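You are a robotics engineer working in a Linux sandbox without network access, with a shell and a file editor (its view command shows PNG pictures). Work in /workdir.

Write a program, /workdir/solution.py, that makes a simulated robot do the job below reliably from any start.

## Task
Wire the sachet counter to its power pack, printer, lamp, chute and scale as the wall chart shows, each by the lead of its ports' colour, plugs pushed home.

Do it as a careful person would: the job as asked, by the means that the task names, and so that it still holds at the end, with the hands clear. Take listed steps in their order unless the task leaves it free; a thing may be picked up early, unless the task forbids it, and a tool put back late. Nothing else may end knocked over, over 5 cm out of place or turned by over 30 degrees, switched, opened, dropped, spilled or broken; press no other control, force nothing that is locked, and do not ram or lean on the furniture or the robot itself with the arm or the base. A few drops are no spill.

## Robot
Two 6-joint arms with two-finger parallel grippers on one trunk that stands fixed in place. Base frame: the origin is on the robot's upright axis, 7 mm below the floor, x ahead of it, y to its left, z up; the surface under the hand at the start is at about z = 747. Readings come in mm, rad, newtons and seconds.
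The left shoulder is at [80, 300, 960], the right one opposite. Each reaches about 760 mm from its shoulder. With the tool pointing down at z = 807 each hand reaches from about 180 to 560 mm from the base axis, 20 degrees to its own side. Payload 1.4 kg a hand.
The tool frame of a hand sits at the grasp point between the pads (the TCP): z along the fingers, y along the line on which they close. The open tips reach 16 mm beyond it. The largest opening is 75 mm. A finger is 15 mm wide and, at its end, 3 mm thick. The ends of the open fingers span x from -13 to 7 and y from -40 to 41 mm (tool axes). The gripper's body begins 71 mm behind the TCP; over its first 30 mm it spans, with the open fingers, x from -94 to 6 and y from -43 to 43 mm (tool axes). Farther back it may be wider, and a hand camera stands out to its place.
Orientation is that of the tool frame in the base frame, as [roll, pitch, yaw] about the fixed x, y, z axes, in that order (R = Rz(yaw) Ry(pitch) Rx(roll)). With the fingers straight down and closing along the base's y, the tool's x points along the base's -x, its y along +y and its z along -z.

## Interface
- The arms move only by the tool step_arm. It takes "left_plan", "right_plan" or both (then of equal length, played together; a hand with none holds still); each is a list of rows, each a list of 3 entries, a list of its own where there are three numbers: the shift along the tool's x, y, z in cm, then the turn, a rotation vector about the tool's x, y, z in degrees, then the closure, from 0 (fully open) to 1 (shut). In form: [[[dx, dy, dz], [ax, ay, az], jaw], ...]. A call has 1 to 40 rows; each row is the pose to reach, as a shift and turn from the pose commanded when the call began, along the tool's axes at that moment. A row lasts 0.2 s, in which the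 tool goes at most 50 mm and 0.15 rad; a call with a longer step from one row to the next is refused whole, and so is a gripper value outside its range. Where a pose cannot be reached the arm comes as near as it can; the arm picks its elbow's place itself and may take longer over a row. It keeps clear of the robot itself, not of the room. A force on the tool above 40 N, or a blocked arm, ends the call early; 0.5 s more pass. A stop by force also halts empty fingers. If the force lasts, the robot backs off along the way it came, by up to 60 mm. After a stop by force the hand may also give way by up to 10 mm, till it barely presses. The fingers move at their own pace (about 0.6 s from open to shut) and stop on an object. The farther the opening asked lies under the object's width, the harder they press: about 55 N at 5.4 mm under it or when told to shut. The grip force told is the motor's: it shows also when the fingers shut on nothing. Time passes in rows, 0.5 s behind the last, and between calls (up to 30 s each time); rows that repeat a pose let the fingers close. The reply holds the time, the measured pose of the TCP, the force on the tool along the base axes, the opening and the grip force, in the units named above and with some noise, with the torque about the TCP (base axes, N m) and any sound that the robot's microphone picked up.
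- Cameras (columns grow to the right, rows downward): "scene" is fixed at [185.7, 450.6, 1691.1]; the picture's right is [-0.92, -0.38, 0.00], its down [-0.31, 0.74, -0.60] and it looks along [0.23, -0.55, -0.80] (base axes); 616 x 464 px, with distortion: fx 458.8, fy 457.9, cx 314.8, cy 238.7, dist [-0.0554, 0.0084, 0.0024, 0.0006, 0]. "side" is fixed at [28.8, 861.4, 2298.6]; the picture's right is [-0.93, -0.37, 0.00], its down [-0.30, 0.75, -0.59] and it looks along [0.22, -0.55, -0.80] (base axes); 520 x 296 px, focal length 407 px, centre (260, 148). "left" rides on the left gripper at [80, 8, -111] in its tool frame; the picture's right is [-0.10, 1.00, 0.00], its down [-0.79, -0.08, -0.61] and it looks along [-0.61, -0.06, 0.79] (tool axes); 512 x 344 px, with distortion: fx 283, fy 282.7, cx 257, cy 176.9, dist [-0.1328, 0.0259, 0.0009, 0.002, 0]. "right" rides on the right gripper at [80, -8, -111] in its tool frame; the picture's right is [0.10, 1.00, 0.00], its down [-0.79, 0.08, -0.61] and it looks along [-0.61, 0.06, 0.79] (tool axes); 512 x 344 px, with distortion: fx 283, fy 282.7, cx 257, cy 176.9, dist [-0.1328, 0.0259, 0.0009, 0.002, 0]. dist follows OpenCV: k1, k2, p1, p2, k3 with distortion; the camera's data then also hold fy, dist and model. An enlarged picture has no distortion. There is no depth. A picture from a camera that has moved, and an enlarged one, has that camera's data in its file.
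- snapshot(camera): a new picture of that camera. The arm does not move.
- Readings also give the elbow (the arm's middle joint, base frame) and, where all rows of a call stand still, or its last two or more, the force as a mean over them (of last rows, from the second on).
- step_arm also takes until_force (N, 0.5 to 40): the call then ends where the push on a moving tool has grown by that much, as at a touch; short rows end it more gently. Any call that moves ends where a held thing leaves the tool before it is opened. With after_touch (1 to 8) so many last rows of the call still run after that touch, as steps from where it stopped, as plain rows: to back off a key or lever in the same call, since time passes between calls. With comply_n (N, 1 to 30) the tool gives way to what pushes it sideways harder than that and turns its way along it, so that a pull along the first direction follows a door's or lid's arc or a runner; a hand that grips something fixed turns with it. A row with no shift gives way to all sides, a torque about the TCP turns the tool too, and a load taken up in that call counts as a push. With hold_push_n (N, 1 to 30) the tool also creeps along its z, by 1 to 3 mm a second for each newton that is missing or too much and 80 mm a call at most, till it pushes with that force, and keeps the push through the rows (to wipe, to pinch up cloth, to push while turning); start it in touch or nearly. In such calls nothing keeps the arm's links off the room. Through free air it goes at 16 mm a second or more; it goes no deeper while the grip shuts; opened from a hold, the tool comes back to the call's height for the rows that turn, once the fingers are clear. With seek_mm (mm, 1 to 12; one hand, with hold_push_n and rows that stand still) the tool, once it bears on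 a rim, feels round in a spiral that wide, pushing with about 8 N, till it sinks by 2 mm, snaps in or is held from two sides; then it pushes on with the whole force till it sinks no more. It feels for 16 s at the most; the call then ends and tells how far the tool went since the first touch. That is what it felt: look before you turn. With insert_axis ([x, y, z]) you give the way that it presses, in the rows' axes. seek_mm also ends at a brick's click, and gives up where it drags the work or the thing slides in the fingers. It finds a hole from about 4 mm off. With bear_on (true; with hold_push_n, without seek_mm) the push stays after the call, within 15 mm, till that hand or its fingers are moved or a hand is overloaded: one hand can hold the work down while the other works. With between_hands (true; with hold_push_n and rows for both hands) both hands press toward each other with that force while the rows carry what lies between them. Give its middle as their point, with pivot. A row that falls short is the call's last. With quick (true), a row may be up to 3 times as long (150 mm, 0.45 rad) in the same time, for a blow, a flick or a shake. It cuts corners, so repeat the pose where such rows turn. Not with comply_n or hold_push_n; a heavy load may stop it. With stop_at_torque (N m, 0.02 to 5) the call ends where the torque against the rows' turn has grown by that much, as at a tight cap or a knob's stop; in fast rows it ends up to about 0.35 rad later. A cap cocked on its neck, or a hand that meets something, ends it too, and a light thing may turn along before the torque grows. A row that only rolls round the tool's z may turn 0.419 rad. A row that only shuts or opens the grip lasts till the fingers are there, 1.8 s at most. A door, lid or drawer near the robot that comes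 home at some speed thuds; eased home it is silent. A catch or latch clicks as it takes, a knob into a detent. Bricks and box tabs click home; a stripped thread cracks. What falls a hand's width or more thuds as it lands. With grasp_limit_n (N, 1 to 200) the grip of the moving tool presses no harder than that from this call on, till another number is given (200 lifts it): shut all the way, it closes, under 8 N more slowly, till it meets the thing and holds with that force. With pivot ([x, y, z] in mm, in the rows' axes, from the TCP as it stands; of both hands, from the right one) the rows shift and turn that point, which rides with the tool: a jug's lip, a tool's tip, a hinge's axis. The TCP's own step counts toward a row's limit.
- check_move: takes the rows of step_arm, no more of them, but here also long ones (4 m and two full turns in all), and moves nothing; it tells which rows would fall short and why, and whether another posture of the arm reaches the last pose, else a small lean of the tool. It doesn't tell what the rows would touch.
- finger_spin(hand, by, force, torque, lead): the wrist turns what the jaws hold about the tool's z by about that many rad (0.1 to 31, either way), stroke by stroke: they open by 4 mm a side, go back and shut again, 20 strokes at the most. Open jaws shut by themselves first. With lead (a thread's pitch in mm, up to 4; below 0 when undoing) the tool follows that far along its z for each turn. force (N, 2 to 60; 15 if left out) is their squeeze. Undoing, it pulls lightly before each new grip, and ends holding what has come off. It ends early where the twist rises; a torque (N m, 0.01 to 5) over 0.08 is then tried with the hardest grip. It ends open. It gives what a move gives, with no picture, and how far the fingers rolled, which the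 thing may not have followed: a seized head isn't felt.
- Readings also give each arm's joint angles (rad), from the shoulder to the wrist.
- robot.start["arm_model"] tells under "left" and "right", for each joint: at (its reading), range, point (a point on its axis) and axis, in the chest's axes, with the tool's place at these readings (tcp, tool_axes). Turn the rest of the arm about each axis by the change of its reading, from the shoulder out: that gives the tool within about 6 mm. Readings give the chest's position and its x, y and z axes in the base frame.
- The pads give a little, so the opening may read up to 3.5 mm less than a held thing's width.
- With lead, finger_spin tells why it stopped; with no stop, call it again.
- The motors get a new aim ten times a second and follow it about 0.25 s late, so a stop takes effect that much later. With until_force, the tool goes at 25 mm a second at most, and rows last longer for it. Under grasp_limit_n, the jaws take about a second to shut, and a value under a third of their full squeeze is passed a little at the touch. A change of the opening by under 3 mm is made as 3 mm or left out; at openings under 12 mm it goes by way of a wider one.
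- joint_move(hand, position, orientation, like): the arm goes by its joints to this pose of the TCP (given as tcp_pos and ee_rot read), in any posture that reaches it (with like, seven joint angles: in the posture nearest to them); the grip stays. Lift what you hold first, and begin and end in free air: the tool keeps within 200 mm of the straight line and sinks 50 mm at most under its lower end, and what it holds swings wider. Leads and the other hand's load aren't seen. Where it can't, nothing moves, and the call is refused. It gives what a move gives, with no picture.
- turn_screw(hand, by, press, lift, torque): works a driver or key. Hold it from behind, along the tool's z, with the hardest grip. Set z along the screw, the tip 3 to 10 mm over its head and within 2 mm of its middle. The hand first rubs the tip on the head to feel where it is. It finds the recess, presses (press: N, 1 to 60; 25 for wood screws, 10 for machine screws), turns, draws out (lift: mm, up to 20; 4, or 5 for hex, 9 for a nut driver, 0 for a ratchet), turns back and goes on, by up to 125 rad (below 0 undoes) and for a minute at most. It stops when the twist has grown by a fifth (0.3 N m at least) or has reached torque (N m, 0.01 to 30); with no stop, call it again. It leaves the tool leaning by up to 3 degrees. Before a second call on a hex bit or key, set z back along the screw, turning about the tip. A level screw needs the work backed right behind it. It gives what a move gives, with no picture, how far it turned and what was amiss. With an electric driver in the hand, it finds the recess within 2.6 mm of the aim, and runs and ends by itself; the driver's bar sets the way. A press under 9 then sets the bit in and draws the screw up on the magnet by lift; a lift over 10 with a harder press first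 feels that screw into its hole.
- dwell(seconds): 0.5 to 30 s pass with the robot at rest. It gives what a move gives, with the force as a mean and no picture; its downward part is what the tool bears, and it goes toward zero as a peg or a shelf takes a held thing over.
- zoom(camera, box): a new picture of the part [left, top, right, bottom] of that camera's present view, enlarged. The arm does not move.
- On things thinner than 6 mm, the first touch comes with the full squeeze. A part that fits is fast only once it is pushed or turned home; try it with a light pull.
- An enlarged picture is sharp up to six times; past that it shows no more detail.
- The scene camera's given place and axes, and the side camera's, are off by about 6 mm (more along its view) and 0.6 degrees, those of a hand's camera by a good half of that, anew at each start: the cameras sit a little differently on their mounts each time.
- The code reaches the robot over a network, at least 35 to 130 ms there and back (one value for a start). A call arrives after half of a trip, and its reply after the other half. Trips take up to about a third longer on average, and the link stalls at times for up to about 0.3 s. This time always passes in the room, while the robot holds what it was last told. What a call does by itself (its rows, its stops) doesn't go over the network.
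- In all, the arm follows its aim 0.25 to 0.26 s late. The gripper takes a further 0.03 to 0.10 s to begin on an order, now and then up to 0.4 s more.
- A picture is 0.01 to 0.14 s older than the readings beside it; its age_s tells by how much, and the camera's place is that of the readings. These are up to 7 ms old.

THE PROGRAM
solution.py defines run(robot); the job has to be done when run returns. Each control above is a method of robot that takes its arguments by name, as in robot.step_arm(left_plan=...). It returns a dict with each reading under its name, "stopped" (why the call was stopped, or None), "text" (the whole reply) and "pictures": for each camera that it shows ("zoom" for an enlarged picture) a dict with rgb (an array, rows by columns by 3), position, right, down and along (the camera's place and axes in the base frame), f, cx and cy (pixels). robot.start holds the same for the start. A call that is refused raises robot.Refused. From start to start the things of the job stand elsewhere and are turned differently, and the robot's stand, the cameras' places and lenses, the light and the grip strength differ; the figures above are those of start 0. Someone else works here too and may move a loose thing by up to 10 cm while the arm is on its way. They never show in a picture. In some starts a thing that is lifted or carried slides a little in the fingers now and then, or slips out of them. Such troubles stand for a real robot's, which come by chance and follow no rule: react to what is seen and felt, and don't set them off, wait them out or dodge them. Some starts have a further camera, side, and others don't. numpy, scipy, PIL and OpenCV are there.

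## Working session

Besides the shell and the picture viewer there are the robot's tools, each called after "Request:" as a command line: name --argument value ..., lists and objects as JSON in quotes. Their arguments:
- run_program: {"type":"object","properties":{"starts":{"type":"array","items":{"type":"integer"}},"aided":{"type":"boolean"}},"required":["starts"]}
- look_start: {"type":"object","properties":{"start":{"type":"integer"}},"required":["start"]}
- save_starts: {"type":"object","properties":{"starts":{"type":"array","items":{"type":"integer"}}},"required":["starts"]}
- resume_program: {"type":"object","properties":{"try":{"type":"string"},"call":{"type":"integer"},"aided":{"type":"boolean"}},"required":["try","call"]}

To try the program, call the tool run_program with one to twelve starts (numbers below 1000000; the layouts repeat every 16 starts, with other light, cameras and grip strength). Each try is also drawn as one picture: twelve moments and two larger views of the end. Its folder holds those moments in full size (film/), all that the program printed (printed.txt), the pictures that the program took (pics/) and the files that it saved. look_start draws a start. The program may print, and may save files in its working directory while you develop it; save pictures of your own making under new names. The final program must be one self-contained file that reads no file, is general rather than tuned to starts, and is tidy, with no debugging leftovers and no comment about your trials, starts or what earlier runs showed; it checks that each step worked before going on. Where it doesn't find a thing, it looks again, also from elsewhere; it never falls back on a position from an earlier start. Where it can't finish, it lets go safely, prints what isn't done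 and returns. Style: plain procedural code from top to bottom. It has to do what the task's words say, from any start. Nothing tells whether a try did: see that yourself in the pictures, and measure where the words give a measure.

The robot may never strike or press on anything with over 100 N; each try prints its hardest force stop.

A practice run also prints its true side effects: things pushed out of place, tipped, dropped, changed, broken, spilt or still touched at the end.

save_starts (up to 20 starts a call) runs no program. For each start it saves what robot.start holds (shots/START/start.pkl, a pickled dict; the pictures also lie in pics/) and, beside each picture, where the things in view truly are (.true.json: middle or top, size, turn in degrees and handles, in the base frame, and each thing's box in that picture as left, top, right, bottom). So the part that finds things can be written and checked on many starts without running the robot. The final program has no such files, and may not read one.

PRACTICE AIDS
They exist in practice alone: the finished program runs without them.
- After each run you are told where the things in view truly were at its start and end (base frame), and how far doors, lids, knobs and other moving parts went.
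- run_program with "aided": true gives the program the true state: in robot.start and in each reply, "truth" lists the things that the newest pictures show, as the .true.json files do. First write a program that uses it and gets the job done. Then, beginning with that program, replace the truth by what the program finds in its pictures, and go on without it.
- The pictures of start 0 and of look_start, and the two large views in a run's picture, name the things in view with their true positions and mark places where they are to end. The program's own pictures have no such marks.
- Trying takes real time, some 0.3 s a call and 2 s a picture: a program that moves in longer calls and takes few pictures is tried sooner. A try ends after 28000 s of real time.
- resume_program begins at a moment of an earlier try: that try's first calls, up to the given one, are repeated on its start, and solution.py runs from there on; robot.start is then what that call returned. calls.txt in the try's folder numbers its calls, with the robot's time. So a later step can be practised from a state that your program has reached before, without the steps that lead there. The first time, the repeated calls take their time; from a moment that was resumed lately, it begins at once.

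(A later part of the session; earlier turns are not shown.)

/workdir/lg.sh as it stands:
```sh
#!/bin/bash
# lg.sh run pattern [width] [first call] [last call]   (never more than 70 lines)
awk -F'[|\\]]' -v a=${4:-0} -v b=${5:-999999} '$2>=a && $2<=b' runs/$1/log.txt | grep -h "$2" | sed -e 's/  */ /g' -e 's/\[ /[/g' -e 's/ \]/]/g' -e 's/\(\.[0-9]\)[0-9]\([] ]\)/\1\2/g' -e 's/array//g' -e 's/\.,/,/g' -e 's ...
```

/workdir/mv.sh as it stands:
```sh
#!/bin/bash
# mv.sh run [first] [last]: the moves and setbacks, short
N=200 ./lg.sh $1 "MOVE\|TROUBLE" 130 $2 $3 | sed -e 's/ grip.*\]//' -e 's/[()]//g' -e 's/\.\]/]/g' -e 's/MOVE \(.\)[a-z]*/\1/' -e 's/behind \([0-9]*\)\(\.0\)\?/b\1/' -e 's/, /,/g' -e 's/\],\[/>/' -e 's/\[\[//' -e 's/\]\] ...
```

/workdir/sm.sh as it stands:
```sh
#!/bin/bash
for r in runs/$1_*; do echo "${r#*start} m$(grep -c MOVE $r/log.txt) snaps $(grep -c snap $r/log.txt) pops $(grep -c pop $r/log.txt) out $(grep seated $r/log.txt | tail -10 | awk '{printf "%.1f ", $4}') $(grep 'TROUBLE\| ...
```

```bash
cd /workdir; ./sm.sh 032; wc -l src/*.py; ls
```

```text
1000 m20 snaps 10 pops 0 out -1.4 0.1 0.6 1.0 0.5 -0.1 1.9 1.1 0.3 0.4  416 black lead does not lie as it seemed;702 fingers do not hold blue lead;
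1001 m19 snaps 10 pops 0 out -1.4 -0.2 0.9 1.4 0.3 0.9 1.7 0.2 1.6 0.6  
1003 m21 snaps 10 pops 0 out -1.1 0.2 0.8 -1.1 0.9 1.6 1.1 -0.1 1.0 0.6  444 white plug does not go in;708 no room to take blue lead;
1008 m22 snaps 10 pops 0 out 1.6 0.8 -0.1 1.4 0.9 -0.2 1.8 0.2 1.7 3.1  
1010 m20 snaps 10 pops 0 out 1.2 2.0 1.0 -2.0 0.8 0.7 1.8 1.0 1.1 0.3  874]    >> ['stopped in row 1 (right han;874 fingers do not hold yellow lead;
1012 m16 snaps 10 pops 0 out -0.3 0.7 0.3 -1.7 -0.1 1.2 1.8 0.6 1.0 0.5  
1013 m13 snaps 10 pops 0 out -1.6 0.3 0.1 -1.6 1.8 0.6 2.2 -0.7 1.7 1.5  
1015 m16 snaps 10 pops 0 out -0.6 0.7 0.3 1.4 0.3 0.1 2.1 0.2 1.1 0.5  
212 m17 snaps 9 pops 0 out -1.9 0.4 0.4 1.0 1.3 0.2 1.2 0.1 1.5 1.1  
213 m16 snaps 10 pops 0 out -1.6 0.1 0.9 1.9 1.6 0.5 1.6 0.1 1.5 0.1  
214 m17 snaps 10 pops 0 out -1.2 1.8 0.3 1.2 0.3 0.4 1.5 -0.1 1.0 1.9  
215 m60 snaps 9 pops 0 out 0.7 -1.3 0.6 0.3 0.8 0.6 2.0 0.7 0.8 0.9  101 red lead does not lie as it seemed t;907 fingers do not hold blue lead;980 blue plug is not where it was expect;1100 fingers do not hold blue lead;1218 fingers do not hold blue lead;1370 fingers do not hold blue lead;
   347 src/a_base.py
   347 src/b_cal.py
   157 src/c_plan.py
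   253 src/d_see.py
    78 src/dev.py
    52 src/e1.py
    48 src/e2.py
    33 src/e3.py
    20 src/e4.py
    88 src/e5.py
    34 src/e6.py
     8 src/e7.py
    69 src/e8.py
    67 src/e9.py
   322 src/e_grip.py
   348 src/f_plan.py
    33 src/kin0.py
    87 src/mot0.py
    90 src/vis0.py
     6 src/x1.py
  2487 total
a.txt
b.txt
cache
cordfit.pkl
ed.py
lg.sh
lib.py
lint.py
missed.pkl
mont.py
mp.py
mv.sh
off.py
pics
poses.pkl
res.sh
runs
sh.py
shots
sm.sh
snaps.py
solution.py
src
src_022
src_023
src_024
src_028
src_031
src_032
src_v1
start0
t1.py
t10.py
t11.py
t12.py
t13.py
t14.py
t15.py
t16.py
t17.py
t18.py
t19.py
t2.py
t20.py
t21.py
t22.py
t23.py
t24.py
t25.py
t26.py
t3.py
t30.py
t31.py
t32.py
t33.py
t34.py
t35.py
t36.py
t4.py
t40.py
t41.py
t42.py
t43.py
t44.py
t45.py
t46.py
t47.py
t48.py
t5.py
t50.py
t51.py
t52.py
t53.py
t54.py
t6.py
t7.py
t8.py
t9.py
tab.py
tr.py
v
views.pkl
x29.py
```

```bash
cd /workdir; ./mv.sh 032_start215 | cut -c1-200 | head -80
```

```text
[94] l red 8 b120 -54,-197,-85>-151,-217,-80 121  ! red MOVED
[125] r red 8 b45 -34,-271,-67>-152,-321,-60 50 
[164] r red 8 b0 -138,-366,-70 4 
[214] l black 5 b0 -68,249,130>-150,315,60 106 
[250] l black 5 b0 -144,320,75 2 
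[298] l black 0 b0 -214,-32,-100 5 
[354] l white 6 b0 -109,250,60 83 
[405] l white 1 b0 -92,-142,-85 78 
[454] l red 3 b45 -137,50,82>-98,-54,80 22 
[493] l red 3 b0 -71,-11,45 1 
[543] r yellow 7 b0 -211,-241,-45 118 
[604] l yellow 2 b0 -220,115,50 133 
[653] l blue 9 b60 -148,-174,-103>-120,-276,-80 132 
[694] l blue 9 b330 -172,19,-65>-153,115,-100 72 
[731] r blue 9 b0 -111,-189,35 16 
[781] l blue 4 b225 -93,-215,96>-131,-282,100 115 
[818] r blue 4 b180 -177,-225,91>-101,-287,80 49 
[853] r blue 4 b150 -179,-259,87>-196,-433,80 51 
[894] r blue 4 b0 -189,-300,75 8  ! MISS blue lead
[931] r blue 4 b0 -191,-298,75>-210,-235,-40 20 
[972] l blue 4 b0 -201,-193,20 4  ! blue plug is not where it was expected
[1004] l blue 4 b0 -200,-194,20>-230,-85,60 28 
[1048] l blue 4 b0 -198,-131,35>-230,-310,0 26 
[1088] r blue 4 b0 -219,-320,30 20  ! MISS blue lead
[1123] r blue 4 b0 -220,-318,30>-190,-360,-60 26 
[1164] r blue 4 b120 -229,-378,123>-209,-353,100 36 
[1203] l blue 4 b0 -159,-287,-5 17  ! MISS blue lead
[1242] r blue 4 b0 -157,-295,-10>-170,-360,-60 38 
[1279] r blue 4 b0 -180,-310,-5>-230,-385,0 45 
[1317] r blue 4 b0 -235,-387,60>-170,-385,40 40 
[1356] r blue 4 b0 -180,-400,45 13  ! MISS blue lead
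[1393] r blue 4 b0 -182,-399,40>-130,-285,-20 44 
[1434] l blue 4 b0 -132,-280,-25 52  ! MISS blue lead
[1472] l blue 4 b0 -135,-282,-25>-230,-335,0 96  ! blue MOVED
[1503] r blue 4 b0 -135,-282,-25>-210,-260,20 157 
[1540] l blue 4 b0 -214,-278,20 126  ! MISS blue lead
[1578] r blue 4 b0 -212,-280,20>-190,-310,-40 180 
[1616] r blue 4 b45 -236,-280,25>-272,-175,20 189 
[1656] r blue 4 b0 -242,-157,55 169  ! MISS blue lead
[1694] r blue 4 b0 -243,-156,55>-230,-235,20 216 
[1735] r blue 4 b0 -244,-231,50 212  ! MISS blue lead
[1774] r blue 4 b0 -242,-232,50>-230,-360,20 267 
[1814] r blue 4 b0 -228,-377,60 258  ! MISS blue lead
[1851] r blue 4 b0 -237,-371,65>-110,-285,-40 331 
```

```bash
cd /workdir; cat src/a_base.py src/c_plan.py
```

```text
"""Wires the sachet counter to its five devices, each by the lead of its ports' colour.

Lengths are in mm. Most poses are given in the bench frame: its origin is the counter's middle
port, x points into the devices, y to the left and z up. The joint readings are some degrees
off, so both arms are first calibrated against the port plates, and every grasp and every
insertion is then guided by the hand's own camera.
"""
import itertools

import cv2
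import numpy as np
from scipy.interpolate import NearestNDInterpolator
from scipy.ndimage import uniform_filter
from scipy.optimize import least_squares
from scipy.sparse.csgraph import dijkstra
from scipy.spatial import cKDTree
from scipy.spatial.distance import cdist
from scipy.spatial.transform import Rotation
from scipy.special import ndtr

# The robot.
SIDE = {"left": 1.0, "right": -1.0}
UPPER_ARM, FOREARM, WRIST_LINK, FOREARM_BEND = 264.0, 252.24, 74.0, 0.24017
WRIST = np.array([-44.0, 0.0, -166.3])
JOINT_MIN = np.array([-2.583, -1.535, 0.45, -1.535, 0.035, -2.059])
JOINT_MAX = np.array([3.019, 2.059, 3.054, 1.535, 3.106, 2.059])
FRICTION = np.array([0.0045, 0.013, 0.011, 0.012, 0.009, 0.008])  # lag of each joint, rad
STIFFNESS = np.array([80.0, 80.0, 80.0, 10.0, 10.0, 10.0]) * 1000  # of each joint, N mm / rad
GIVE = np.array([0.15, 0.07, 0.07, 0.02, 0.02, 0.02])  # the share of that bending which the readings miss
STRAIN = 0.42  # a joint that stays farther from its aim counts as blocked, rad
OPEN, EMPTY = 75.0, 0.6
FINGER_TIP = (6.0, 1.85, 15.6)  # x, y beyond the pad, z
FINGER = [(16, -5, 3), (-3, -26, 8), (-30, -58, 20), (-50, -94, 28), (-65, -94, 28)]  # z, x, thickness
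TRUNK_FRONT, TRUNK_MIDDLE, TRUNK_HALF = 156.0, 821.0, 37.0  # the shelf that carries the arms
WIDE = (40, 0, 472, 290)

# The devices.
COLOURS = ["black", "white", "yellow", "red", "blue"]  # the chart's order, left to right on the counter
DEVICES = ["power pack", "printer", "lamp", "chute", "scale"]
PORT_PITCH = 50.0
PLATE = 14.35  # half the side of a port's plate
HOLE = {"black": (3.7, 3.7, 3.7), "white": (7.0, 3.15, 0.3), "yellow": (2.6, 2.6, 2.6),
        "red": (2.6, 2.6, 2.6), "blue": (6.8, 5.0, 0.3)}  # half width, half height, corner radius
HUE = {"yellow": 47, "red": 2, "blue": 222}
TABLE = -40.0
WEIGHTS = (-40.0, 42.0)  # the check weights stand beyond this x, and this far left of the power pack's port
MAP_CORNER = np.array([-310.0, -540.0])

# The plugs, in a frame at the middle of the body with x towards the pin.
BODY, BOOT, RADIUS, CORNER, BOOT_RADII = 14.0, 10.0, 6.5, 2.0, (2.8, 4.1)
PIN_SECTION = {"black": (2.75, 2.75, 2.75), "white": (6.1, 2.25, 0.3), "yellow": (1.75, 1.75, 1.75),
               "red": (1.75, 1.75, 1.75), "blue": (5.9, 4.1, 0.3)}
PIN = {"black": 10.0, "white": 9.0, "yellow": 14.0, "red": 14.0, "blue": 13.0}
WIDTH = {"black": 13.0, "white": 17.0, "yellow": 13.0, "red": 13.0, "blue": 17.0}
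CONTRAST = {"black": 1.0, "white": 0.32, "yellow": 1.1, "red": 1.0, "blue": 0.8}  # against the table, as a log ratio
CORD = 2.0  # radius
LEAD = 425.0  # from plug to plug
HANG = 190.0  # the length over which a plugged cord comes down to the table
STEP = 5.0
SPRING, SET, PLUG_DRAG = 6000.0, 0.7, 13.0  # a cord's stiffness, the share of its bends that stays, a plug's friction
LEAN = 42.0  # the hand's pitch for plugging in: less, and it meets the counter; more, the table
TIPS = np.array([2.0, 0.0, 14.0])
KNUCKLE = np.array([-92.0, 0.0, -71.0])  # the part of the hand that comes nearest to the counter
LIFT = 62.0
TIP = 1.15  # how far a flat plug that stands on its edge is rolled, rad
MOVES = 60  # at most
SKEWS = (0, 12, -12, 24, -24)  # how far the hand may be turned from a plug, which the closing fingers bring into line
TILTS = [(0, 0), (15, 0), (-15, 0), (30, 0), (0, 12), (0, -12), (0, 22), (0, -22), (20, 22), (20, -22)]  # pitch, roll

# The calibration vector: the bench's yaw and place, each port's y and, for each hand, six
# joint offsets, the turn of its camera and the play of its first joint.
PORT_Y = 4
HAND_AT = {"left": 14, "right": 24}
PRIOR = np.r_[0.5, [200.0] * 3, [0.01] * 5, [4.0] * 5, ([0.04] * 6 + [0.004] * 3 + [0.002]) * 2]

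S = {}  # what is known about this run


class Trouble(Exception):
    """A step did not work."""


# ---------------------------------------------------------------- geometry

def turn(axis, angle):
    c, s = np.cos(angle), np.sin(angle)
    return np.array({"x": [[1, 0, 0], [0, c, -s], [0, s, c]],
                     "y": [[c, 0, s], [0, 1, 0], [-s, 0, c]],
                     "z": [[c, -s, 0], [s, c, 0], [0, 0, 1]]}[axis])


def pose(rotation, place):
    T = np.eye(4)
    T[:3, :3], T[:3, 3] = rotation, place
    return T


def inv(T):
    return pose(T[:3, :3].T, -T[:3, :3].T @ T[:3, 3])


def apply(T, points):
    return np.asarray(points) @ T[:3, :3].T + T[:3, 3]


def nudge(T, step):
    """T turned about its own origin by step[:3] and shifted by step[3:]."""
    return pose(cv2.Rodrigues(np.array(step[:3], float))[0] @ T[:3, :3], T[:3, 3] + step[3:])


def gap(T, start):
    """The nudge that takes start to T."""
    return np.r_[Rotation.from_matrix(T[:3, :3] @ start[:3, :3].T).as_rotvec(), T[:3, 3] - start[:3, 3]]


def shifted(T, x=0.0, y=0.0, z=0.0):
    return pose(T[:3, :3], T[:3, 3] + [x, y, z])


def tool(heading, pitch, place):
    """A tool pose; pitch is the forward lean of the fingers from straight down. Degrees."""
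    return pose(turn("z", np.radians(heading)) @ turn("y", np.pi - np.radians(pitch)), place)


def wrap(degrees):
    return (degrees + 180) % 360 - 180


def bearing(vectors):
    return np.degrees(np.arctan2(vectors[..., 1], vectors[..., 0]))


def box_distance(y, z, half_y, half_z, radius):
    u, v = np.abs(y) - half_y + radius, np.abs(z) - half_z + radius
    return np.hypot(np.maximum(u, 0), np.maximum(v, 0)) + np.minimum(np.maximum(u, v), 0) - radius


# ---------------------------------------------------------------- the arms

def forward(hand, q):
    s = SIDE[hand]
    swing = turn("z", -s * q[0])
    angles = np.array([q[1], q[1] + q[2] - FOREARM_BEND, q[1] + q[2] + q[3]])
    links = np.array([UPPER_ARM, FOREARM, WRIST_LINK])
    wrist = swing @ [20 + links @ np.sin(angles), 0, links @ np.cos(angles)]
    R = swing @ turn("y", angles[2]) @ turn("x", -s * (q[4] - np.pi / 2)) @ turn("z", -s * q[5])
    return pose(R, wrist + [60, 300 * s, 960] - R @ WRIST)


def inverse(hand, T):
    """The joint angles for a base-frame pose; beyond the reach, the elbow comes out straight."""
    s = SIDE[hand]
    wrist = apply(T, WRIST) - [60, 300 * s, 960]
    swing = np.arctan2(wrist[1], wrist[0])
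    R = turn("z", -swing) @ T[:3, :3]
    lean = np.arctan2(R[0, 2], R[2, 2]) % (2 * np.pi)
    x = np.hypot(wrist[0], wrist[1]) - 20 - WRIST_LINK * np.sin(lean)
    z = wrist[2] - WRIST_LINK * np.cos(lean)
    bend = np.arccos(np.clip((x * x + z * z - UPPER_ARM ** 2 - FOREARM ** 2) / (2 * UPPER_ARM * FOREARM), -1, 1))
    upper = np.arctan2(x, z) - np.arctan2(FOREARM * np.sin(bend), UPPER_ARM + FOREARM * np.cos(bend))
    return np.array([-s * swing, upper, bend + FOREARM_BEND, lean - upper - bend - FOREARM_BEND,
                     np.pi / 2 + s * np.arcsin(R[1, 2]), -s * np.arctan2(R[1, 0], R[1, 1])])


def joint_room(q):
    return min((q - JOINT_MIN).min(), (JOINT_MAX - q).min())


def read_pose(hand):
    reply = S["reply"]
    return pose(Rotation.from_euler("xyz", reply[hand + "_ee_rot"]).as_matrix(), reply[hand + "_tcp_pos"])


def read_joints(hand):
    return inverse(hand, read_pose(hand))


def bench_in_base(cal):
    return pose(turn("z", cal[0]), cal[1:4])


def sag(q):
    """How far the arm's own weight bends it beyond the readings."""
    upper, fore, lean = q[1], q[1] + q[2] - FOREARM_BEND, q[1] + q[2] + q[3]
    wrist = np.sin(lean) * (1 + np.sin(q[4])) / 2 - 0.2 * np.cos(lean)
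    elbow = 0.3 * wrist + np.sin(fore)
    return np.array([0, 0.0055 * (elbow + 1.5 * np.sin(upper)), 0.0055 * elbow, 0.008 * wrist, 0, 0])


def true_pose(hand, q, cal=None, slack=0.0):
    """Where the tool is in the bench frame when the joints read q."""
    cal = S["cal"] if cal is None else cal
    own = cal[HAND_AT[hand]:]
    q = q + own[:6] + sag(q)
    q[0] -= own[9] * slack
    return inv(bench_in_base(cal)) @ forward(hand, q)


def joints_for(hand, T):
    """The readings at which the tool is at the bench-frame pose T."""
    q = inverse(hand, bench_in_base(S["cal"]) @ T) - S["cal"][HAND_AT[hand]:][:6]
    return q - sag(q)


def slopes(hand, q, point):
    """How the tool turns, and how a point of it moves, with each joint."""
    offset = pose(np.eye(3), point)
    T = true_pose(hand, q) @ offset
    return np.array([gap(true_pose(hand, q + 1e-5 * step) @ offset, T) / 1e-5 for step in np.eye(6)]).T


def here(hand):
    q = read_joints(hand)
    lag = S["aim"][hand] - q
    return true_pose(hand, q - GIVE * (lag - np.clip(lag, -FRICTION, FRICTION)), slack=S["slack"][hand])


def camera_mount(hand, cal=None):
    """The camera in the tool frame."""
    own = (S["cal"] if cal is None else cal)[HAND_AT[hand]:]
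    R, tip = cv2.Rodrigues(own[6:9].copy())[0], np.array([FINGER_TIP[0], 0, FINGER_TIP[2]])
    return pose(R, tip - R @ tip) @ S["mount"][hand]


def take_reply(reply):
    before = {hand: read_joints(hand)[0] for hand in SIDE}
    S["reply"] = reply
    S["snaps"] += "snap" in reply["text"]
    if "pop" in reply["text"]:
        S["snapped"], S["suspect"] = set(), list(S["plugged"])
    for hand in SIDE:
        moved = read_joints(hand)[0] - before[hand]
        S["slack"][hand] = np.clip(S["slack"][hand] + moved / 0.003, -1, 1)
    dev_reply(reply)  # DEV


def rows_for(hand, path):
    start, rows, spin = inv(forward(hand, S["aim"][hand])), [], np.zeros(3)
    for q in path:
        step = gap(start @ forward(hand, q), np.eye(4))
        spin = step[:3] if step[:3] @ spin > -1 else step[:3] * (1 - 2 * np.pi / np.linalg.norm(step[:3]))
        rows.append([list(step[3:] / 10), list(np.degrees(spin)), 1 - S["opening"][hand] / OPEN])
    return rows


def play(hand, path):
    """Sends the arm through a list of joint aims; tells whether it went through them all."""
    for first in range(0, len(path), 20):
        part = path[first:first + 20]
        reply = S["robot"].step_arm(**{hand + "_plan": rows_for(hand, part)})
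        S["aim"][hand] = part[-1]
        take_reply(reply)
        if S["reply"]["stopped"] or "out of reach" in S["reply"]["text"]:
            S["aim"][hand] = read_joints(hand)
            S["stopped"].add(hand)
            return False
    return True


def go(hand, path):
    if min(joint_room(q) for q in path) < -0.01 or not play(hand, path):
        raise Trouble("the %s arm did not get through" % hand)


def between(hand, q0, q1, mm=25.0, rad=0.11):
    """Rows from q0 to q1, straight in the joints."""
    count = 1
    while True:
        path = [q0 + (q1 - q0) * k / count for k in range(count + 1)]
        poses = [forward(hand, q) for q in path]
        steps = np.array([gap(b, a) for a, b in zip(poses, poses[1:])])
        excess = max(np.linalg.norm(steps[:, 3:], axis=1).max() / mm, np.linalg.norm(steps[:, :3], axis=1).max() / rad)
        if excess <= 1:
            return path[1:]
        count = int(count * excess) + 1


def straight(hand, start, goal, mm=25.0, rad=0.11):
    """Rows along a straight line between two bench-frame poses."""
    step = gap(goal, start)
    count = int(max(np.linalg.norm(step[3:]) / mm, np.linalg.norm(step[:3]) / rad)) + 1
    return [joints_for(hand, nudge(start, step * k / count)) for k in range(1, count + 1)]


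def glide(hand, goal, mm=25.0):
    go(hand, straight(hand, true_pose(hand, S["aim"][hand]), goal, mm))


def steer(hand, goal, point):
    """One move of a point of the tool to a nearby pose.

    A joint sticks until its aim is well ahead and then jumps, so each one either stays or makes
    at least that jump. How far the joints trail their aims is learnt on the way.
    """
    q, offset, weight = read_joints(hand), pose(np.eye(3), point), np.array([45, 45, 45, 1, 1, 1])
    J, miss = weight[:, None] * slopes(hand, q, point), weight * gap(goal @ offset, here(hand) @ offset)
    scatter = (0.25 * FRICTION * np.linalg.norm(J, axis=0)) ** 2
    options = []
    for moving in list(itertools.product((0, 1), repeat=6))[1:]:
        step = np.linalg.lstsq(J * moving, miss, rcond=None)[0]
        options.append(np.sign(step) * np.maximum(np.abs(step), 0.7 * FRICTION) * moving)
    step = min(options, key=lambda step: np.sum((J @ step - miss) ** 2) + scatter @ (step != 0))
    sides, trail = ((step > 0).astype(int), np.arange(6)), S["trail"][hand]
    aim = q + step + np.sign(step) * trail[sides]
    go(hand, between(hand, S["aim"][hand], aim, max(4.0, np.linalg.norm(miss[3:]) / 5)))
    lag = np.clip((aim - read_joints(hand)) * np.sign(step), 0.3 * FRICTION, 2.2 * FRICTION)
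    dev_print("    steer", (step * 1000).round(), ((read_joints(hand) - q) * 1000).round(), gap(here(hand) @ offset, goal @ offset) * [57, 57, 57, 1, 1, 1])  # DEV
    return sides, (lag - trail[sides]) * (step != 0)


def settle(hand, goal, point, within, tries=5):
    """Brings a point of the tool to its place in a nearby pose, in free air."""
    for _ in range(tries):
        if np.linalg.norm((apply(goal, point) - apply(here(hand), point)) / within) < 1:
            break
        sides, surprise = steer(hand, goal, point)
        S["trail"][hand][sides] += 0.3 * surprise


def press(hand, T, point, force, rows=2):
    """Strains the joints so that the tool keeps the pose T while a point of it presses with a force, in N."""
    q = joints_for(hand, T)
    strain = (1 + GIVE) * (slopes(hand, q, point)[3:].T @ force) / STIFFNESS
    aim = q + strain * STRAIN / max(STRAIN, np.abs(strain).max())
    return play(hand, between(hand, S["aim"][hand], aim, 18.0) + [aim] * rows)


def press_harder(hand, force):
    """Lets the robot itself raise the push towards the devices, beyond what strained joints may give."""
    forwards = true_pose(hand, S["aim"][hand])[0, :3]
    rows = rows_for(hand, [S["aim"][hand]] * 15)
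    take_reply(S["robot"].step_arm(**{hand + "_plan": rows}, hold_push_n=force, insert_axis=list(forwards)))
    if S["reply"]["stopped"]:
        S["aim"][hand] = read_joints(hand)
    S["stopped"].add(hand)


def felt_push(hand):
    return -(turn("z", -S["cal"][0]) @ S["reply"][hand + "_wrist_force"])[0]


def set_fingers(hand, opening):
    S["opening"][hand] = opening
    play(hand, [S["aim"][hand]] * 2)
    return S["reply"][hand + "_width"]


# ---------------------------------------------------------------- moving about

def hand_points(hand, opening):
    """Balls (x, y, z, radius) in the tool frame that outline the hand, its camera and its wrist."""
    balls = [[x, s * (opening / 2 + thick), z, 0] for z, front, thick in FINGER for x in (front, 6.5) for s in (-1, 1)]
    balls += [[x, y, z, 0] for x in (-94, 6.5) for y in (-44, 44) for z in (-70, -100)]
    return np.array(balls + [[87, 8 * SIDE[hand], -120, 18], [*WRIST, 36]])


def arm_balls(hand, q, opening):
    """The middles, in the base frame, and the radii of balls that outline the hand and the wrist's motors."""
    balls, T = hand_points(hand, opening), forward(hand, q)
    link = turn("z", -SIDE[hand] * q[0]) @ turn("y", q[1] + q[2] + q[3])
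    motors = apply(T, WRIST) + np.array([[-62, 0, 0], [0, 0, -WRIST_LINK]]) @ link.T
    return np.concatenate([apply(T, balls[:, :3]), motors]), np.append(balls[:, 3], [36, 42])


def to_trunk(points, radius):
    shelf = np.maximum(points[:, 0] - TRUNK_FRONT, np.abs(points[:, 2] - TRUNK_MIDDLE) - TRUNK_HALF)
    shoulder = np.maximum(np.hypot(points[:, 0] - 60, np.abs(points[:, 1]) - 300) - 46, points[:, 2] - 1000)
    return (np.minimum(shelf, shoulder) - radius).min()


def clearance(hand, q, opening):
    """The least distance of the hand and wrist from the room and from the trunk, which the robot avoids by its readings."""
    points, radius = arm_balls(hand, q + S["cal"][HAND_AT[hand]:][:6], opening)
    x, y, z = apply(inv(bench_in_base(S["cal"])), points).T
    ports = [port_place(port)[1] for port in S["found"]]
    room = min((np.maximum(-x, z - 220) - radius).min(), to_trunk(points, radius), to_trunk(*arm_balls(hand, q, opening)) - 5)
    room = min(room, (z - TABLE - radius)[radius > 0].min())
    if len(ports) == 10:
        weights = np.max([WEIGHTS[0] - x, max(ports) + WEIGHTS[1] - y, z - TABLE - 70], axis=0)
        room = min(room, (weights - radius).min(), (y - min(ports) + 175 - radius).min())
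    return room


def room_at(hand, T, opening):
    """The clearance at a pose, in mm; the room left to the joints' ends counts at 200 mm a radian."""
    q = joints_for(hand, T)
    room = 200 * joint_room(q)
    return room if room < 0 else min(room, clearance(hand, q, opening))


def lowest(hand, T):
    balls = hand_points(hand, 20.0)
    return (apply(T, balls[:, :3])[:, 2] - balls[:, 3]).min()


def distance_to(T, opening, points):
    """How far bench-frame points stay from the fingers, and from the gap between them, at the pose T."""
    x, y, z = apply(inv(T), points).T
    depth, front, thick = np.array(FINGER[::-1]).T
    sides = [x - 6.5, 0.67 * (np.interp(z, depth, front) - x), np.abs(y) - opening / 2 - np.interp(z, depth, thick), z - 16]
    return np.max(sides, axis=0)


def allowed(hand, path):
    """Asks the robot whether the arm would get through these joint aims."""
    rows = rows_for(hand, path[::-1 - len(path) // 40][::-1])
    text = S["robot"].check_move(**{hand + "_plan": rows})["text"]
    dev_check(hand, path, text)  # DEV
    return "fall short" not in text


def find_way(hand, q0, q1, tether):
    """Rows from q0 to q1 that keep the hand clear, above the plugs and within a cord's reach, or None."""
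    start, goal, opening = true_pose(hand, q0), true_pose(hand, q1), max(S["opening"][hand], 17.0)

    def margins(q):
        T = true_pose(hand, q)
        slack = tether[1] - np.linalg.norm(T[:3, 3] - tether[0]) if tether else 0
        return np.array([200 * joint_room(q) - 4, clearance(hand, q, opening) - 15, lowest(hand, T) - 20, slack])

    need = np.minimum(0, np.minimum(margins(q0), margins(q1))) - 2
    swept = between(hand, q0, q1, 22.0, 0.1)
    shares = np.arange(1, len(swept) + 1) / len(swept)
    bows = [0, 0, 0], None, [0, 0, 35], [-35, 0, 0], [-35, 0, 35], [35, 0, 0], [-70, 0, 35], [0, 0, 80], [70, 0, 0], [35, 0, 130]
    for least, bow in itertools.product((need, np.minimum(need, [0, -12, 0, 0])), bows):
        path = swept
        if bow is not None:
            places = [start[:3, 3] * (1 - t) + goal[:3, 3] * t + np.sin(np.pi * t) * np.array(bow) for t in shares]
            path = [joints_for(hand, pose(true_pose(hand, q)[:3, :3], place)) for q, place in zip(swept, places)]
        if all((margins(q) > least).all() for q in path) and allowed(hand, path):
            return [q for a, b in zip([q0] + path, path) for q in between(hand, a, b, 35.0, 0.14)]
    return None


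def travel(hand, goal, tether=None):
    path = find_way(hand, S["aim"][hand], joints_for(hand, goal), tether)
    if path is None:
        raise Trouble("no clear way for the %s arm" % hand)
    go(hand, path + path[-1:])


def best_pose(hand, poses, need=8):
    """The first of these poses that leaves the arm enough room, or else the roomiest."""
    return max(poses, key=lambda T: min(need, room_at(hand, T, S["opening"][hand])))


def park_joints(hand):
    return inverse(hand, tool(0, 25, [270, 345 * SIDE[hand], 1060]))


def reset_aim(hand):
    """Commands the parked pose outright, since a stop leaves the command at a place that is not told."""
    parked = forward(hand, park_joints(hand))
    take_reply(S["robot"].joint_move(hand=hand, position=list(parked[:3, 3]),
                                     orientation=list(Rotation.from_matrix(parked[:3, :3]).as_euler("xyz"))))
    S["aim"][hand] = park_joints(hand)
    S["stopped"].discard(hand)


def is_parked(hand):
    return np.abs(S["aim"][hand] - park_joints(hand)).max() < 0.05


def park(hand):
    """Takes an arm out of the way. Where no way is found, the robot picks its own."""
    if not is_parked(hand):
        path = find_way(hand, S["aim"][hand], park_joints(hand), None)
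        if path:
            go(hand, path + path[-1:])
    if hand in S["stopped"] or not is_parked(hand):
        reset_aim(hand)


def make_way_for(hand):
    """Parks the other arm, and this one too if it has been stopped."""
    for arm in SIDE:
        if arm != hand or arm in S["stopped"]:
            park(arm)


def get_ready(robot):
    """Draws both arms back from the work and calibrates them."""
    S.clear()
    S.update(robot=robot, reply=robot.start, found=list(range(5)), doubt=np.diag(PRIOR ** 2), cal=np.zeros(len(PRIOR)),
             plugged=[], snapped=set(), suspect=[], snaps=0, surveys=0, idle=0, tried=[], sighted=[], stopped=set(),
             edge=np.array([0, 0, np.inf]), slack=dict.fromkeys(SIDE, 0.0), opening=dict.fromkeys(SIDE, OPEN))
    S["cal"][PORT_Y:PORT_Y + 5] = PORT_PITCH * np.arange(2, -3, -1)
    S["lens"] = {hand: robot.start["pictures"][hand] for hand in SIDE}
    S["given mount"] = {hand: inv(read_pose(hand)) @ given_camera(S["lens"][hand]) for hand in SIDE}
    S["trail"] = {hand: 0.85 * np.array([FRICTION, FRICTION]) for hand in SIDE}
    S["mount"], S["on edge"] = dict(S["given mount"]), set()
    S["aim"] = {hand: read_joints(hand) for hand in SIDE}
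    for hand in SIDE:
        start = read_pose(hand)
        back = inverse(hand, shifted(start, x=min(0, 290 - start[0, 3]), z=np.clip(980 - start[2, 3], -10, 80)))
        play(hand, between(hand, S["aim"][hand], back) + between(hand, back, park_joints(hand)))
        reset_aim(hand)
    for hand in SIDE:
        calibrate_mount(hand)
        calibrate_arm(hand)
        park(hand)
    dev_print("cal", S["cal"][:14], np.degrees(S["cal"][14:24]), np.degrees(S["cal"][24:]))  # DEV
```

```bash
cd /workdir; cat src/e_grip.py
```

```text
# ---------------------------------------------------------------- taking and laying down

def grip_pose(pitch, along, roll=0, flip=0, radius=RADIUS, opening=0.0):
    """The tool in the frame of a thing that lies on the table, with the open fingers touching the table."""
    lean, tilt = np.radians(pitch), np.radians(roll)
    height = 6.5 * abs(np.sin(lean)) + 16 * np.cos(lean) - radius / np.cos(tilt) + (opening / 2 + 3) * abs(np.tan(tilt))
    return pose(turn("x", tilt), [along, 0, 0]) @ tool(flip, pitch, [0, 0, height])


def plugging_grip(skew=0, pitch=LEAN):
    return pose(turn("z", np.radians(skew)), [-6, 0, 0]) @ grip_pose(pitch, -6.5)


def opening_for(colour, behind=0.0, grip=np.eye(4)):
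    """How far the fingers open to take a lead this far behind its plug."""
    return 15.0 if behind else WIDTH[colour] + 12 + 18 * abs(grip[0, 1])


def above(T, height=LIFT):
    """A pose over T; a hand that leans aside draws back along that lean."""
    aside = T[:3, 1] * T[2, 1]
    return shifted(T, -height * aside[0], -height * aside[1], height)


def ports_of(colour):
    """The ports that a lead is plugged into."""
    return [port for port in S["plugged"] if COLOURS[port % 5] == colour]


def tether_of(colour, behind=0.0):
    """Where a lead is already plugged in, and how far from there the hand may carry it."""
    return (cord_start(ports_of(colour)[0]), LEAD - behind - 65) if ports_of(colour) else None


def apart_from(plug, colour, points):
    """The points that do not belong to this plug."""
    x, y, _ = apply(inv(plug), points).T
    return points[box_distance(x - PIN[colour] / 2, y, BODY + PIN[colour] / 2, WIDTH[colour] / 2, 1) > 2]


def free_room(colour, thing, behind, grip, clouds):
    """How far the other leads stay from a grasp. Those that hang in the air are less surely placed."""
    others = np.concatenate([apart_from(thing, colour, clouds[other]) if other in ("black", "white") and not behind else clouds[other]
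                             for other in clouds if other != colour])
    doubt = np.clip((others[:, 2] - TABLE - 8) / 2, 0, 5)
    return (distance_to(thing @ grip, opening_for(colour, behind, grip), others) - doubt).min(initial=50.0)


def sight_plug(hand, colour, guess, spread, reach):
    """Takes a close picture of a plug; gives its pose and the line of sight."""
    view = look_at(hand, guess[:3, 3], reach)
    plug, match = fit_plug(view, colour, guess, spread)
    if match < 0.8:
        plug, match = max((plug, match), fit_plug(view, colour, guess, 2 * np.array(spread)), key=lambda fit: fit[1])
    if match < 0.6:
        raise Trouble("the %s plug is not where it was expected" % colour)
    ray = plug[:3, 3] - view["camera"][:3, 3]
    return plug, ray / np.linalg.norm(ray)


def find_again(move):
    """Looks from close by for the plug or piece of cord that is to be taken. From there, shadows pass for black."""
    hand, colour, thing = move["hand"], move["colour"], move["thing"]
    layers, clouds = make_map([look_at(hand, thing[:3, 3], 70)])
    found = [cord_at(clouds[colour], thing[:2, 3], heading_of(thing))] if move["behind"] else find_plugs(layers, clouds, colour)
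    del clouds["black"]
    for now in found:
        if now is not None and np.linalg.norm(gap(now, thing) * [40, 40, 40, 1, 1, 1]) < 22:
            dev_print("  again", gap(now, thing)[2:5] * [57, 1, 1], free_room(colour, now, move["behind"], move["grip"], clouds))  # DEV
            if free_room(colour, now, move["behind"], move["grip"], clouds) < -2:
                raise Trouble("another lead is in the way of the %s one" % colour)
            return now
    S["sighted"] = [] if move["behind"] else found
    raise Trouble("the %s lead does not lie as it seemed to" % colour)


def check_held(hand, colour, behind=0.0, flat=True):
    """Raises unless the fingers hold a cord, a plug, or, with flat, a plug the right way up."""
    least, most = (WIDTH[colour] - 3.5, WIDTH[colour] + 1) if flat else (2 * RADIUS - 3.5, 2 * WIDTH[colour] - 12)
    if not (EMPTY if behind else least) < S["reply"][hand + "_width"] < (2 * CORD + 1 if behind else most):
        raise Trouble("the fingers do not hold the %s lead" % colour)


def pick_up(move, thing):
    """Lowers the fingers to the table around a thing, shuts and lifts them. Tells how far ahead it sits in them."""
    hand, goal = move["hand"], thing @ move["grip"]
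    if room_at(hand, goal, S["opening"][hand]) < 0:
        raise Trouble("no room to take the %s lead" % move["colour"])
    S["sighted"], aim = [], goal
    settle(hand, above(goal, 16), TIPS, [1.8, 1.8, 4])
    for _ in range(2):
        steer(hand, shifted(aim, z=2), TIPS)
        settle(hand, aim, TIPS, [2, 2, 3], 2)
        press(hand, aim, TIPS, [0, 0, -5.5 - 9 * abs(goal[2, 1]) if move["behind"] else -3.5])
        dev_print("  down", gap(here(hand), goal) * [57, 57, 57, 1, 1, 1])  # DEV
        miss = (apply(here(hand), TIPS) - apply(goal, TIPS))[:2]
        if abs(miss @ goal[:2, 1]) < 2.5 or not move["behind"]:
            break
        aim = shifted(goal, *(-0.7 * miss))
    set_fingers(hand, 0.0)
    if not move["behind"] and 2 * RADIUS - 3.5 < S["reply"][hand + "_width"] < WIDTH[move["colour"]] - 3.5:
        S["on edge"].add(move["port"])
    along = apply(move["grip"] @ inv(here(hand)), thing[:3, 3])[0]
    dev_print("  shut", S["reply"][hand + "_width"], along)  # DEV
    check_held(hand, move["colour"], move["behind"], move["target"] is None)
    glide(hand, above(goal), 14)
    check_held(hand, move["colour"], move["behind"], move["target"] is None)
    return along


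def release(hand, place, height=LIFT):
    """Opens the hand and lifts it off a place. A bent cord stays wedged in it until it is wide open."""
    opening = max(S["opening"][hand], min(S["reply"][hand + "_width"] + 13, 30))
    set_fingers(hand, opening)
    for rise in (min(18, height), height):
        q = joints_for(hand, best_pose(hand, [shifted(above(place, rise), x=x) for x in (0, -rise / 3, rise / 3)], 4))
        play(hand, between(hand, S["aim"][hand], q, 15.0))
        S["opening"][hand] = max(opening, min(opening + 2 * clearance(hand, q, opening) - 6, 60))


def shift_lead(move):
    """Takes a plug, or the cord behind it, from above and lays it where it is easier to get at."""
    hand, colour, grip = move["hand"], move["colour"], move["grip"]
    S["opening"][hand] = opening_for(colour, move["behind"])
    travel(hand, above(move["thing"] @ grip))
    pick_up(move, find_again(move))
    goal = shifted(move["target"] @ grip, z=2 + 6 * abs(grip[2, 1]) + 10 * (hand in S["stopped"]))
    travel(hand, above(goal), tether_of(colour, move["behind"]))
    glide(hand, above(goal, 10), 14)
    settle(hand, goal, TIPS, [8, 8, 3], 2)
    dev_print("  laid", gap(here(hand), goal) * [57, 57, 57, 1, 1, 1], S["reply"][hand + "_width"])  # DEV
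    release(hand, goal)


# ---------------------------------------------------------------- plugging in

def sight_port(hand, port, plug):
    """Where this hand finds the port's seat, judged by the plates around it. plug hides a part of them."""
    view = look_at(hand, port_place(port), 70)
    solids = [apply(seat(other), solid) for other in S["plugged"] for solid in plug_solids(COLOURS[other % 5])[:2]]
    solids += [apply(plug, solid) for solid in plug_solids(COLOURS[port % 5])]
    view["free"] *= 1 - cover(view, view["camera"], solids, 1.5)
    arm = np.eye(6)
    arm[3:, :3] = np.cross(np.eye(3), port_place(port) - view["camera"][:3, 3]).T
    prior, camera = arm.T @ np.diag(np.array([0.008, 0.008, 0.008, 3, 2, 2]) ** -2.0) @ arm, view["camera"]
    for blur in (3, 2, 2, 1, 1, 0, 0):
        plates = {other: match_plate(view, camera, port_place(other), COLOURS[other % 5], blur) for other in range(10)}
        plates = {other: plate for other, plate in plates.items()
                  if plate and plate["quality"] > (0.25 if blur else 0.6) and (other % 5 or blur < 3)}
        share = {other: 1.0 if other == port else 0.2 for other in plates}
        H = prior + sum(share[other] * plate["H"] for other, plate in plates.items())
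        b = sum(share[other] * plate["b"] for other, plate in plates.items()) - prior @ gap(camera, view["camera"])
        camera = nudge(camera, np.linalg.solve(H, b))
    dev_print("  port", port, gap(view["camera"] @ inv(camera) @ seat(port), seat(port))[3:], {k: round(p["quality"], 2) for k, p in plates.items()})  # DEV
    return view["camera"] @ inv(camera) @ seat(port)


def push_home(hand, home, tip, pin):
    """Pushes a plug that touches its port, harder and harder while it goes in, till it snaps home.

    Then it eases off, and tells how far the plug is short of its seat.
    """
    def short():
        return apply(home, tip)[0] - apply(here(hand), tip)[0]

    strained = 0
    for force in (5, 9, 13, 17, 21, 22, 27):
        if force > 13 and short() > pin - 2.5 or force > 21 and short() > 5.5 or short() < -8:
            break
        if force > 21:
            press_harder(hand, force)
        else:
            press(hand, shifted(home, x=min(5 - short(), 2)), tip, [force, 0, 0], 4)
            strained = force
        dev_print("  push", force, apply(here(hand), tip) - apply(home, tip) + [pin, 0, 0], turn("z", -S["cal"][0]) @ S["reply"][hand + "_wrist_force"], gap(here(hand), home)[:3] * 57)  # DEV
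        if S["snaps"] or S["reply"]["stopped"] or S["reply"][hand + "_width"] < 2 * RADIUS - 3.5:
            break
    rest = shifted(home, *(apply(here(hand), tip) - apply(home, tip)))
    if S["reply"]["stopped"]:
        strained = 0
    if hand not in S["stopped"]:
        press(hand, rest, tip, [1, 0, 0], 1)
    while hand in S["stopped"] and felt_push(hand) > 3 and strained > -15:
        strained -= np.clip(felt_push(hand) / 2, 2, 8)
        press(hand, shifted(rest, x=5 * min(strained, 0)), tip, [max(strained, 0), 0, 0], 1)
        dev_print("  ease", strained, felt_push(hand), apply(here(hand), tip) - apply(home, tip) + [pin, 0, 0], gap(here(hand), home)[:3] * 57)  # DEV
    return short()


def leave_port(hand, port):
    S["plugged"] = sorted({*S["plugged"], port})
    if S["snaps"]:
        S["snapped"].add(port)
    set_fingers(hand, opening_for(COLOURS[port % 5]))
    glide(hand, shifted(here(hand), x=-25, z=45), 14)


def take_plug(move):
    """Takes a plug from behind, after two close looks from different sides. Gives it in the tool frame."""
    hand, colour = move["hand"], move["colour"]
    S["opening"][hand] = opening_for(colour, 0, move["grip"])
    travel(hand, best_pose(hand, [above(move["thing"] @ plugging_grip(move["skew"], pitch), 65) for pitch in (15, 25, 35, LEAN)]))
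    first, steep = sight_plug(hand, colour, find_again(move), [0.1, 2, 4, 4, 1.5, 0.1], 30)
    move["grip"] = inv(first) @ best_pose(hand, [first @ plugging_grip(move["skew"] + more) for more in (0, 6, -6, 12, -12)], 6)
    S["opening"][hand] = opening_for(colour, 0, move["grip"])
    travel(hand, above(first @ move["grip"], 26))
    plug, flat = sight_plug(hand, colour, first, [3, 3, 1.5, 0.1, 2, 3.5], 26)
    along = np.linalg.lstsq(np.c_[flat, steep], first[:3, 3] - plug[:3, 3], rcond=None)[0][0]
    ahead = pick_up(move, pose(turn("z", np.radians(heading_of(plug))), plug[:3, 3] + flat * np.clip(along, -7, 7)))
    return inv(plugging_grip()) @ pose(np.eye(3), [ahead, 0, 0])


def plug_in(hand, port, held):
    """Carries the held plug to its port, lines it up by sight and pushes it in.

    A push that misses the hole tells by touch how far ahead the plug sits in the fingers.
    """
    colour, grip = COLOURS[port % 5], plugging_grip()
    before = best_pose(hand, [shifted(seat(port) @ inv(held), x=x) for x in (-55, -45, -35, -25)])
    away = min(PIN[colour] + 20, seat(port)[0, 3] - (before @ held)[0, 3])
    travel(hand, shifted(before, z=24), tether_of(colour))
    glide(hand, shifted(seat(port) @ inv(held), x=-away, z=-2), 10)
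    for _ in range(5):
        check_held(hand, colour)
        plug, _ = sight_plug(hand, colour, here(hand) @ held, [1.5, 3, 0.8, 1, 0.5, 1.5], 19)
        held = inv(here(hand)) @ plug
        dev_print("  held", gap(grip @ held, np.eye(4)) * [57, 57, 57, 1, 1, 1], S["reply"][hand + "_width"])  # DEV
        home, tip = sight_port(hand, port, plug) @ inv(held), apply(held, [BODY + PIN[colour], 0, 0])
        lean = max(0, apply(home, KNUCKLE)[0] + 1) / apply(home, KNUCKLE)[2]
        if lean > 0.12 or np.abs(gap(grip @ held, np.eye(4))[:3]).max() > 0.2:
            raise Trouble("the %s plug sits askew in the fingers" % colour)
        home = home @ pose(turn("y", -lean), tip - turn("y", -lean) @ tip)
        dev_print("  lean", lean * 57, apply(home, KNUCKLE)[0])  # DEV
        S["snaps"] = 0
        settle(hand, shifted(home, x=-PIN[colour] - 3), tip, [2, 0.9, 0.9])
        steer(hand, shifted(home, x=-PIN[colour] + 2), tip)
        dev_print("  touch", apply(here(hand), tip) - apply(home, tip) + [PIN[colour], 0, 0])  # DEV
        check_held(hand, colour)
        short = push_home(hand, home, tip, PIN[colour])
        if short < 5 or S["snaps"]:
            leave_port(hand, port)
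            return S["snaps"] or check_port(port)
        if hand in S["stopped"]:
            break
        for pull in (4, 8, 12, 16):
            if apply(here(hand), tip)[0] > apply(home, tip)[0] - PIN[colour] + 2.5:
                press(hand, shifted(home, x=-PIN[colour]), tip, [-pull, 0, 0], 4)
                dev_print("  pull", pull, apply(here(hand), tip) - apply(home, tip) + [PIN[colour], 0, 0])  # DEV
        if apply(here(hand), tip)[0] > apply(home, tip)[0] - PIN[colour] + 2.5:
            push_home(hand, home, tip, PIN[colour])
            leave_port(hand, port)
            return check_port(port)
        glide(hand, shifted(home, x=-away), 7)
        held = held @ pose(np.eye(3), [0.8 * np.clip(short - PIN[colour], -2.5, 6), 0, 0])
    raise Trouble("the %s plug does not go in" % colour)


def hands_for(port):
    """The hands that can plug into this port, the nearer one first."""
    home = seat(port) @ plugging_grip()
    able = [hand for hand in SIDE if joint_room(joints_for(hand, home)) > 0.15 and room_at(hand, shifted(home, x=-30), 17.0) > 5]
    return sorted(able, key=lambda hand: abs(joints_for(hand, home)[0]))


def sight_seated(hand, port):
    """Looks at a port from above. Gives its seat and how far the plug stands out of it, or None without a plug."""
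    y = port_place(port)[1]
    S["opening"][hand] = opening_for(COLOURS[port % 5])
    travel(hand, best_pose(hand, [tool(0, pitch, [x, y, 70]) for pitch, x in ((0, -108), (12, -95), (25, -80), (LEAN, -60))]))
    home = sight_port(hand, port, seat(port))
    view = look_at(hand, home[:3, 3], 32)
    fits = [fit_plug(view, COLOURS[port % 5], shifted(home, x=-out), [0.5, 1, 1, 1.2, 0.4, 0.3]) for out in (0, 3, 6, 9)]
    plug, match = max(fits, key=lambda fit: fit[1])
    dev_print("seated", port, home[0, 3] - plug[0, 3], [round(fit[1], 2) for fit in fits])  # DEV
    return home, home[0, 3] - plug[0, 3] if match > 0.6 else None


def push_again(hand, port, home, out):
    """Grips a plug that stands out of its port and pushes it home."""
    colour, grip = COLOURS[port % 5], plugging_grip()
    travel(hand, shifted(home @ grip, x=-out - 20, z=35))
    settle(hand, shifted(home @ grip, x=-out - 4, z=16), TIPS, [2, 1.5, 3])
    settle(hand, shifted(home @ grip, x=-out), TIPS, [2, 1.2, 1.5])
    set_fingers(hand, 0.0)
    check_held(hand, colour)
    S["snaps"] = 0
    push_home(hand, home @ grip, apply(inv(grip), [BODY + PIN[colour], 0, 0]), PIN[colour])
    leave_port(hand, port)


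def check_port(port):
    """Makes sure that a plug is home, and forgets it if it has come out. Tells whether it is home."""
    def is_home():
        return out is not None and out < (5 if port in S["snapped"] else 1.8)

    hand = hands_for(port)[0]
    make_way_for(hand)
    home, out = sight_seated(hand, port)
    if out is not None and not is_home():
        push_again(hand, port, home, out)
        home, out = sight_seated(hand, port)
    if out is None:
        S["plugged"].remove(port)
        S["snapped"].discard(port)
    return is_home()


def let_go(hand):
    """After a mishap: puts down what the hand holds, opens it and draws it back."""
    if is_parked(hand):
        return
    now, width = here(hand), S["reply"][hand + "_width"]
    x, _, z = apply(now, TIPS)
    stops = [now]
    if S["opening"][hand] == 0 and width > EMPTY and z > TABLE + 15 and x < -2 * BODY - 2:
        lower = [shifted(now, x=min(0, -75 - x), z=share * (TABLE + 6 - z)) for share in (0, 0.25, 0.5, 0.75, 1)]
        stops += itertools.takewhile(lambda T: room_at(hand, T, width) > 0, lower)
    for T in stops:
        play(hand, between(hand, S["aim"][hand], joints_for(hand, T), 8.0))
    release(hand, stops[-1], np.clip(40 - lowest(hand, stops[-1]), 10, 75))
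```

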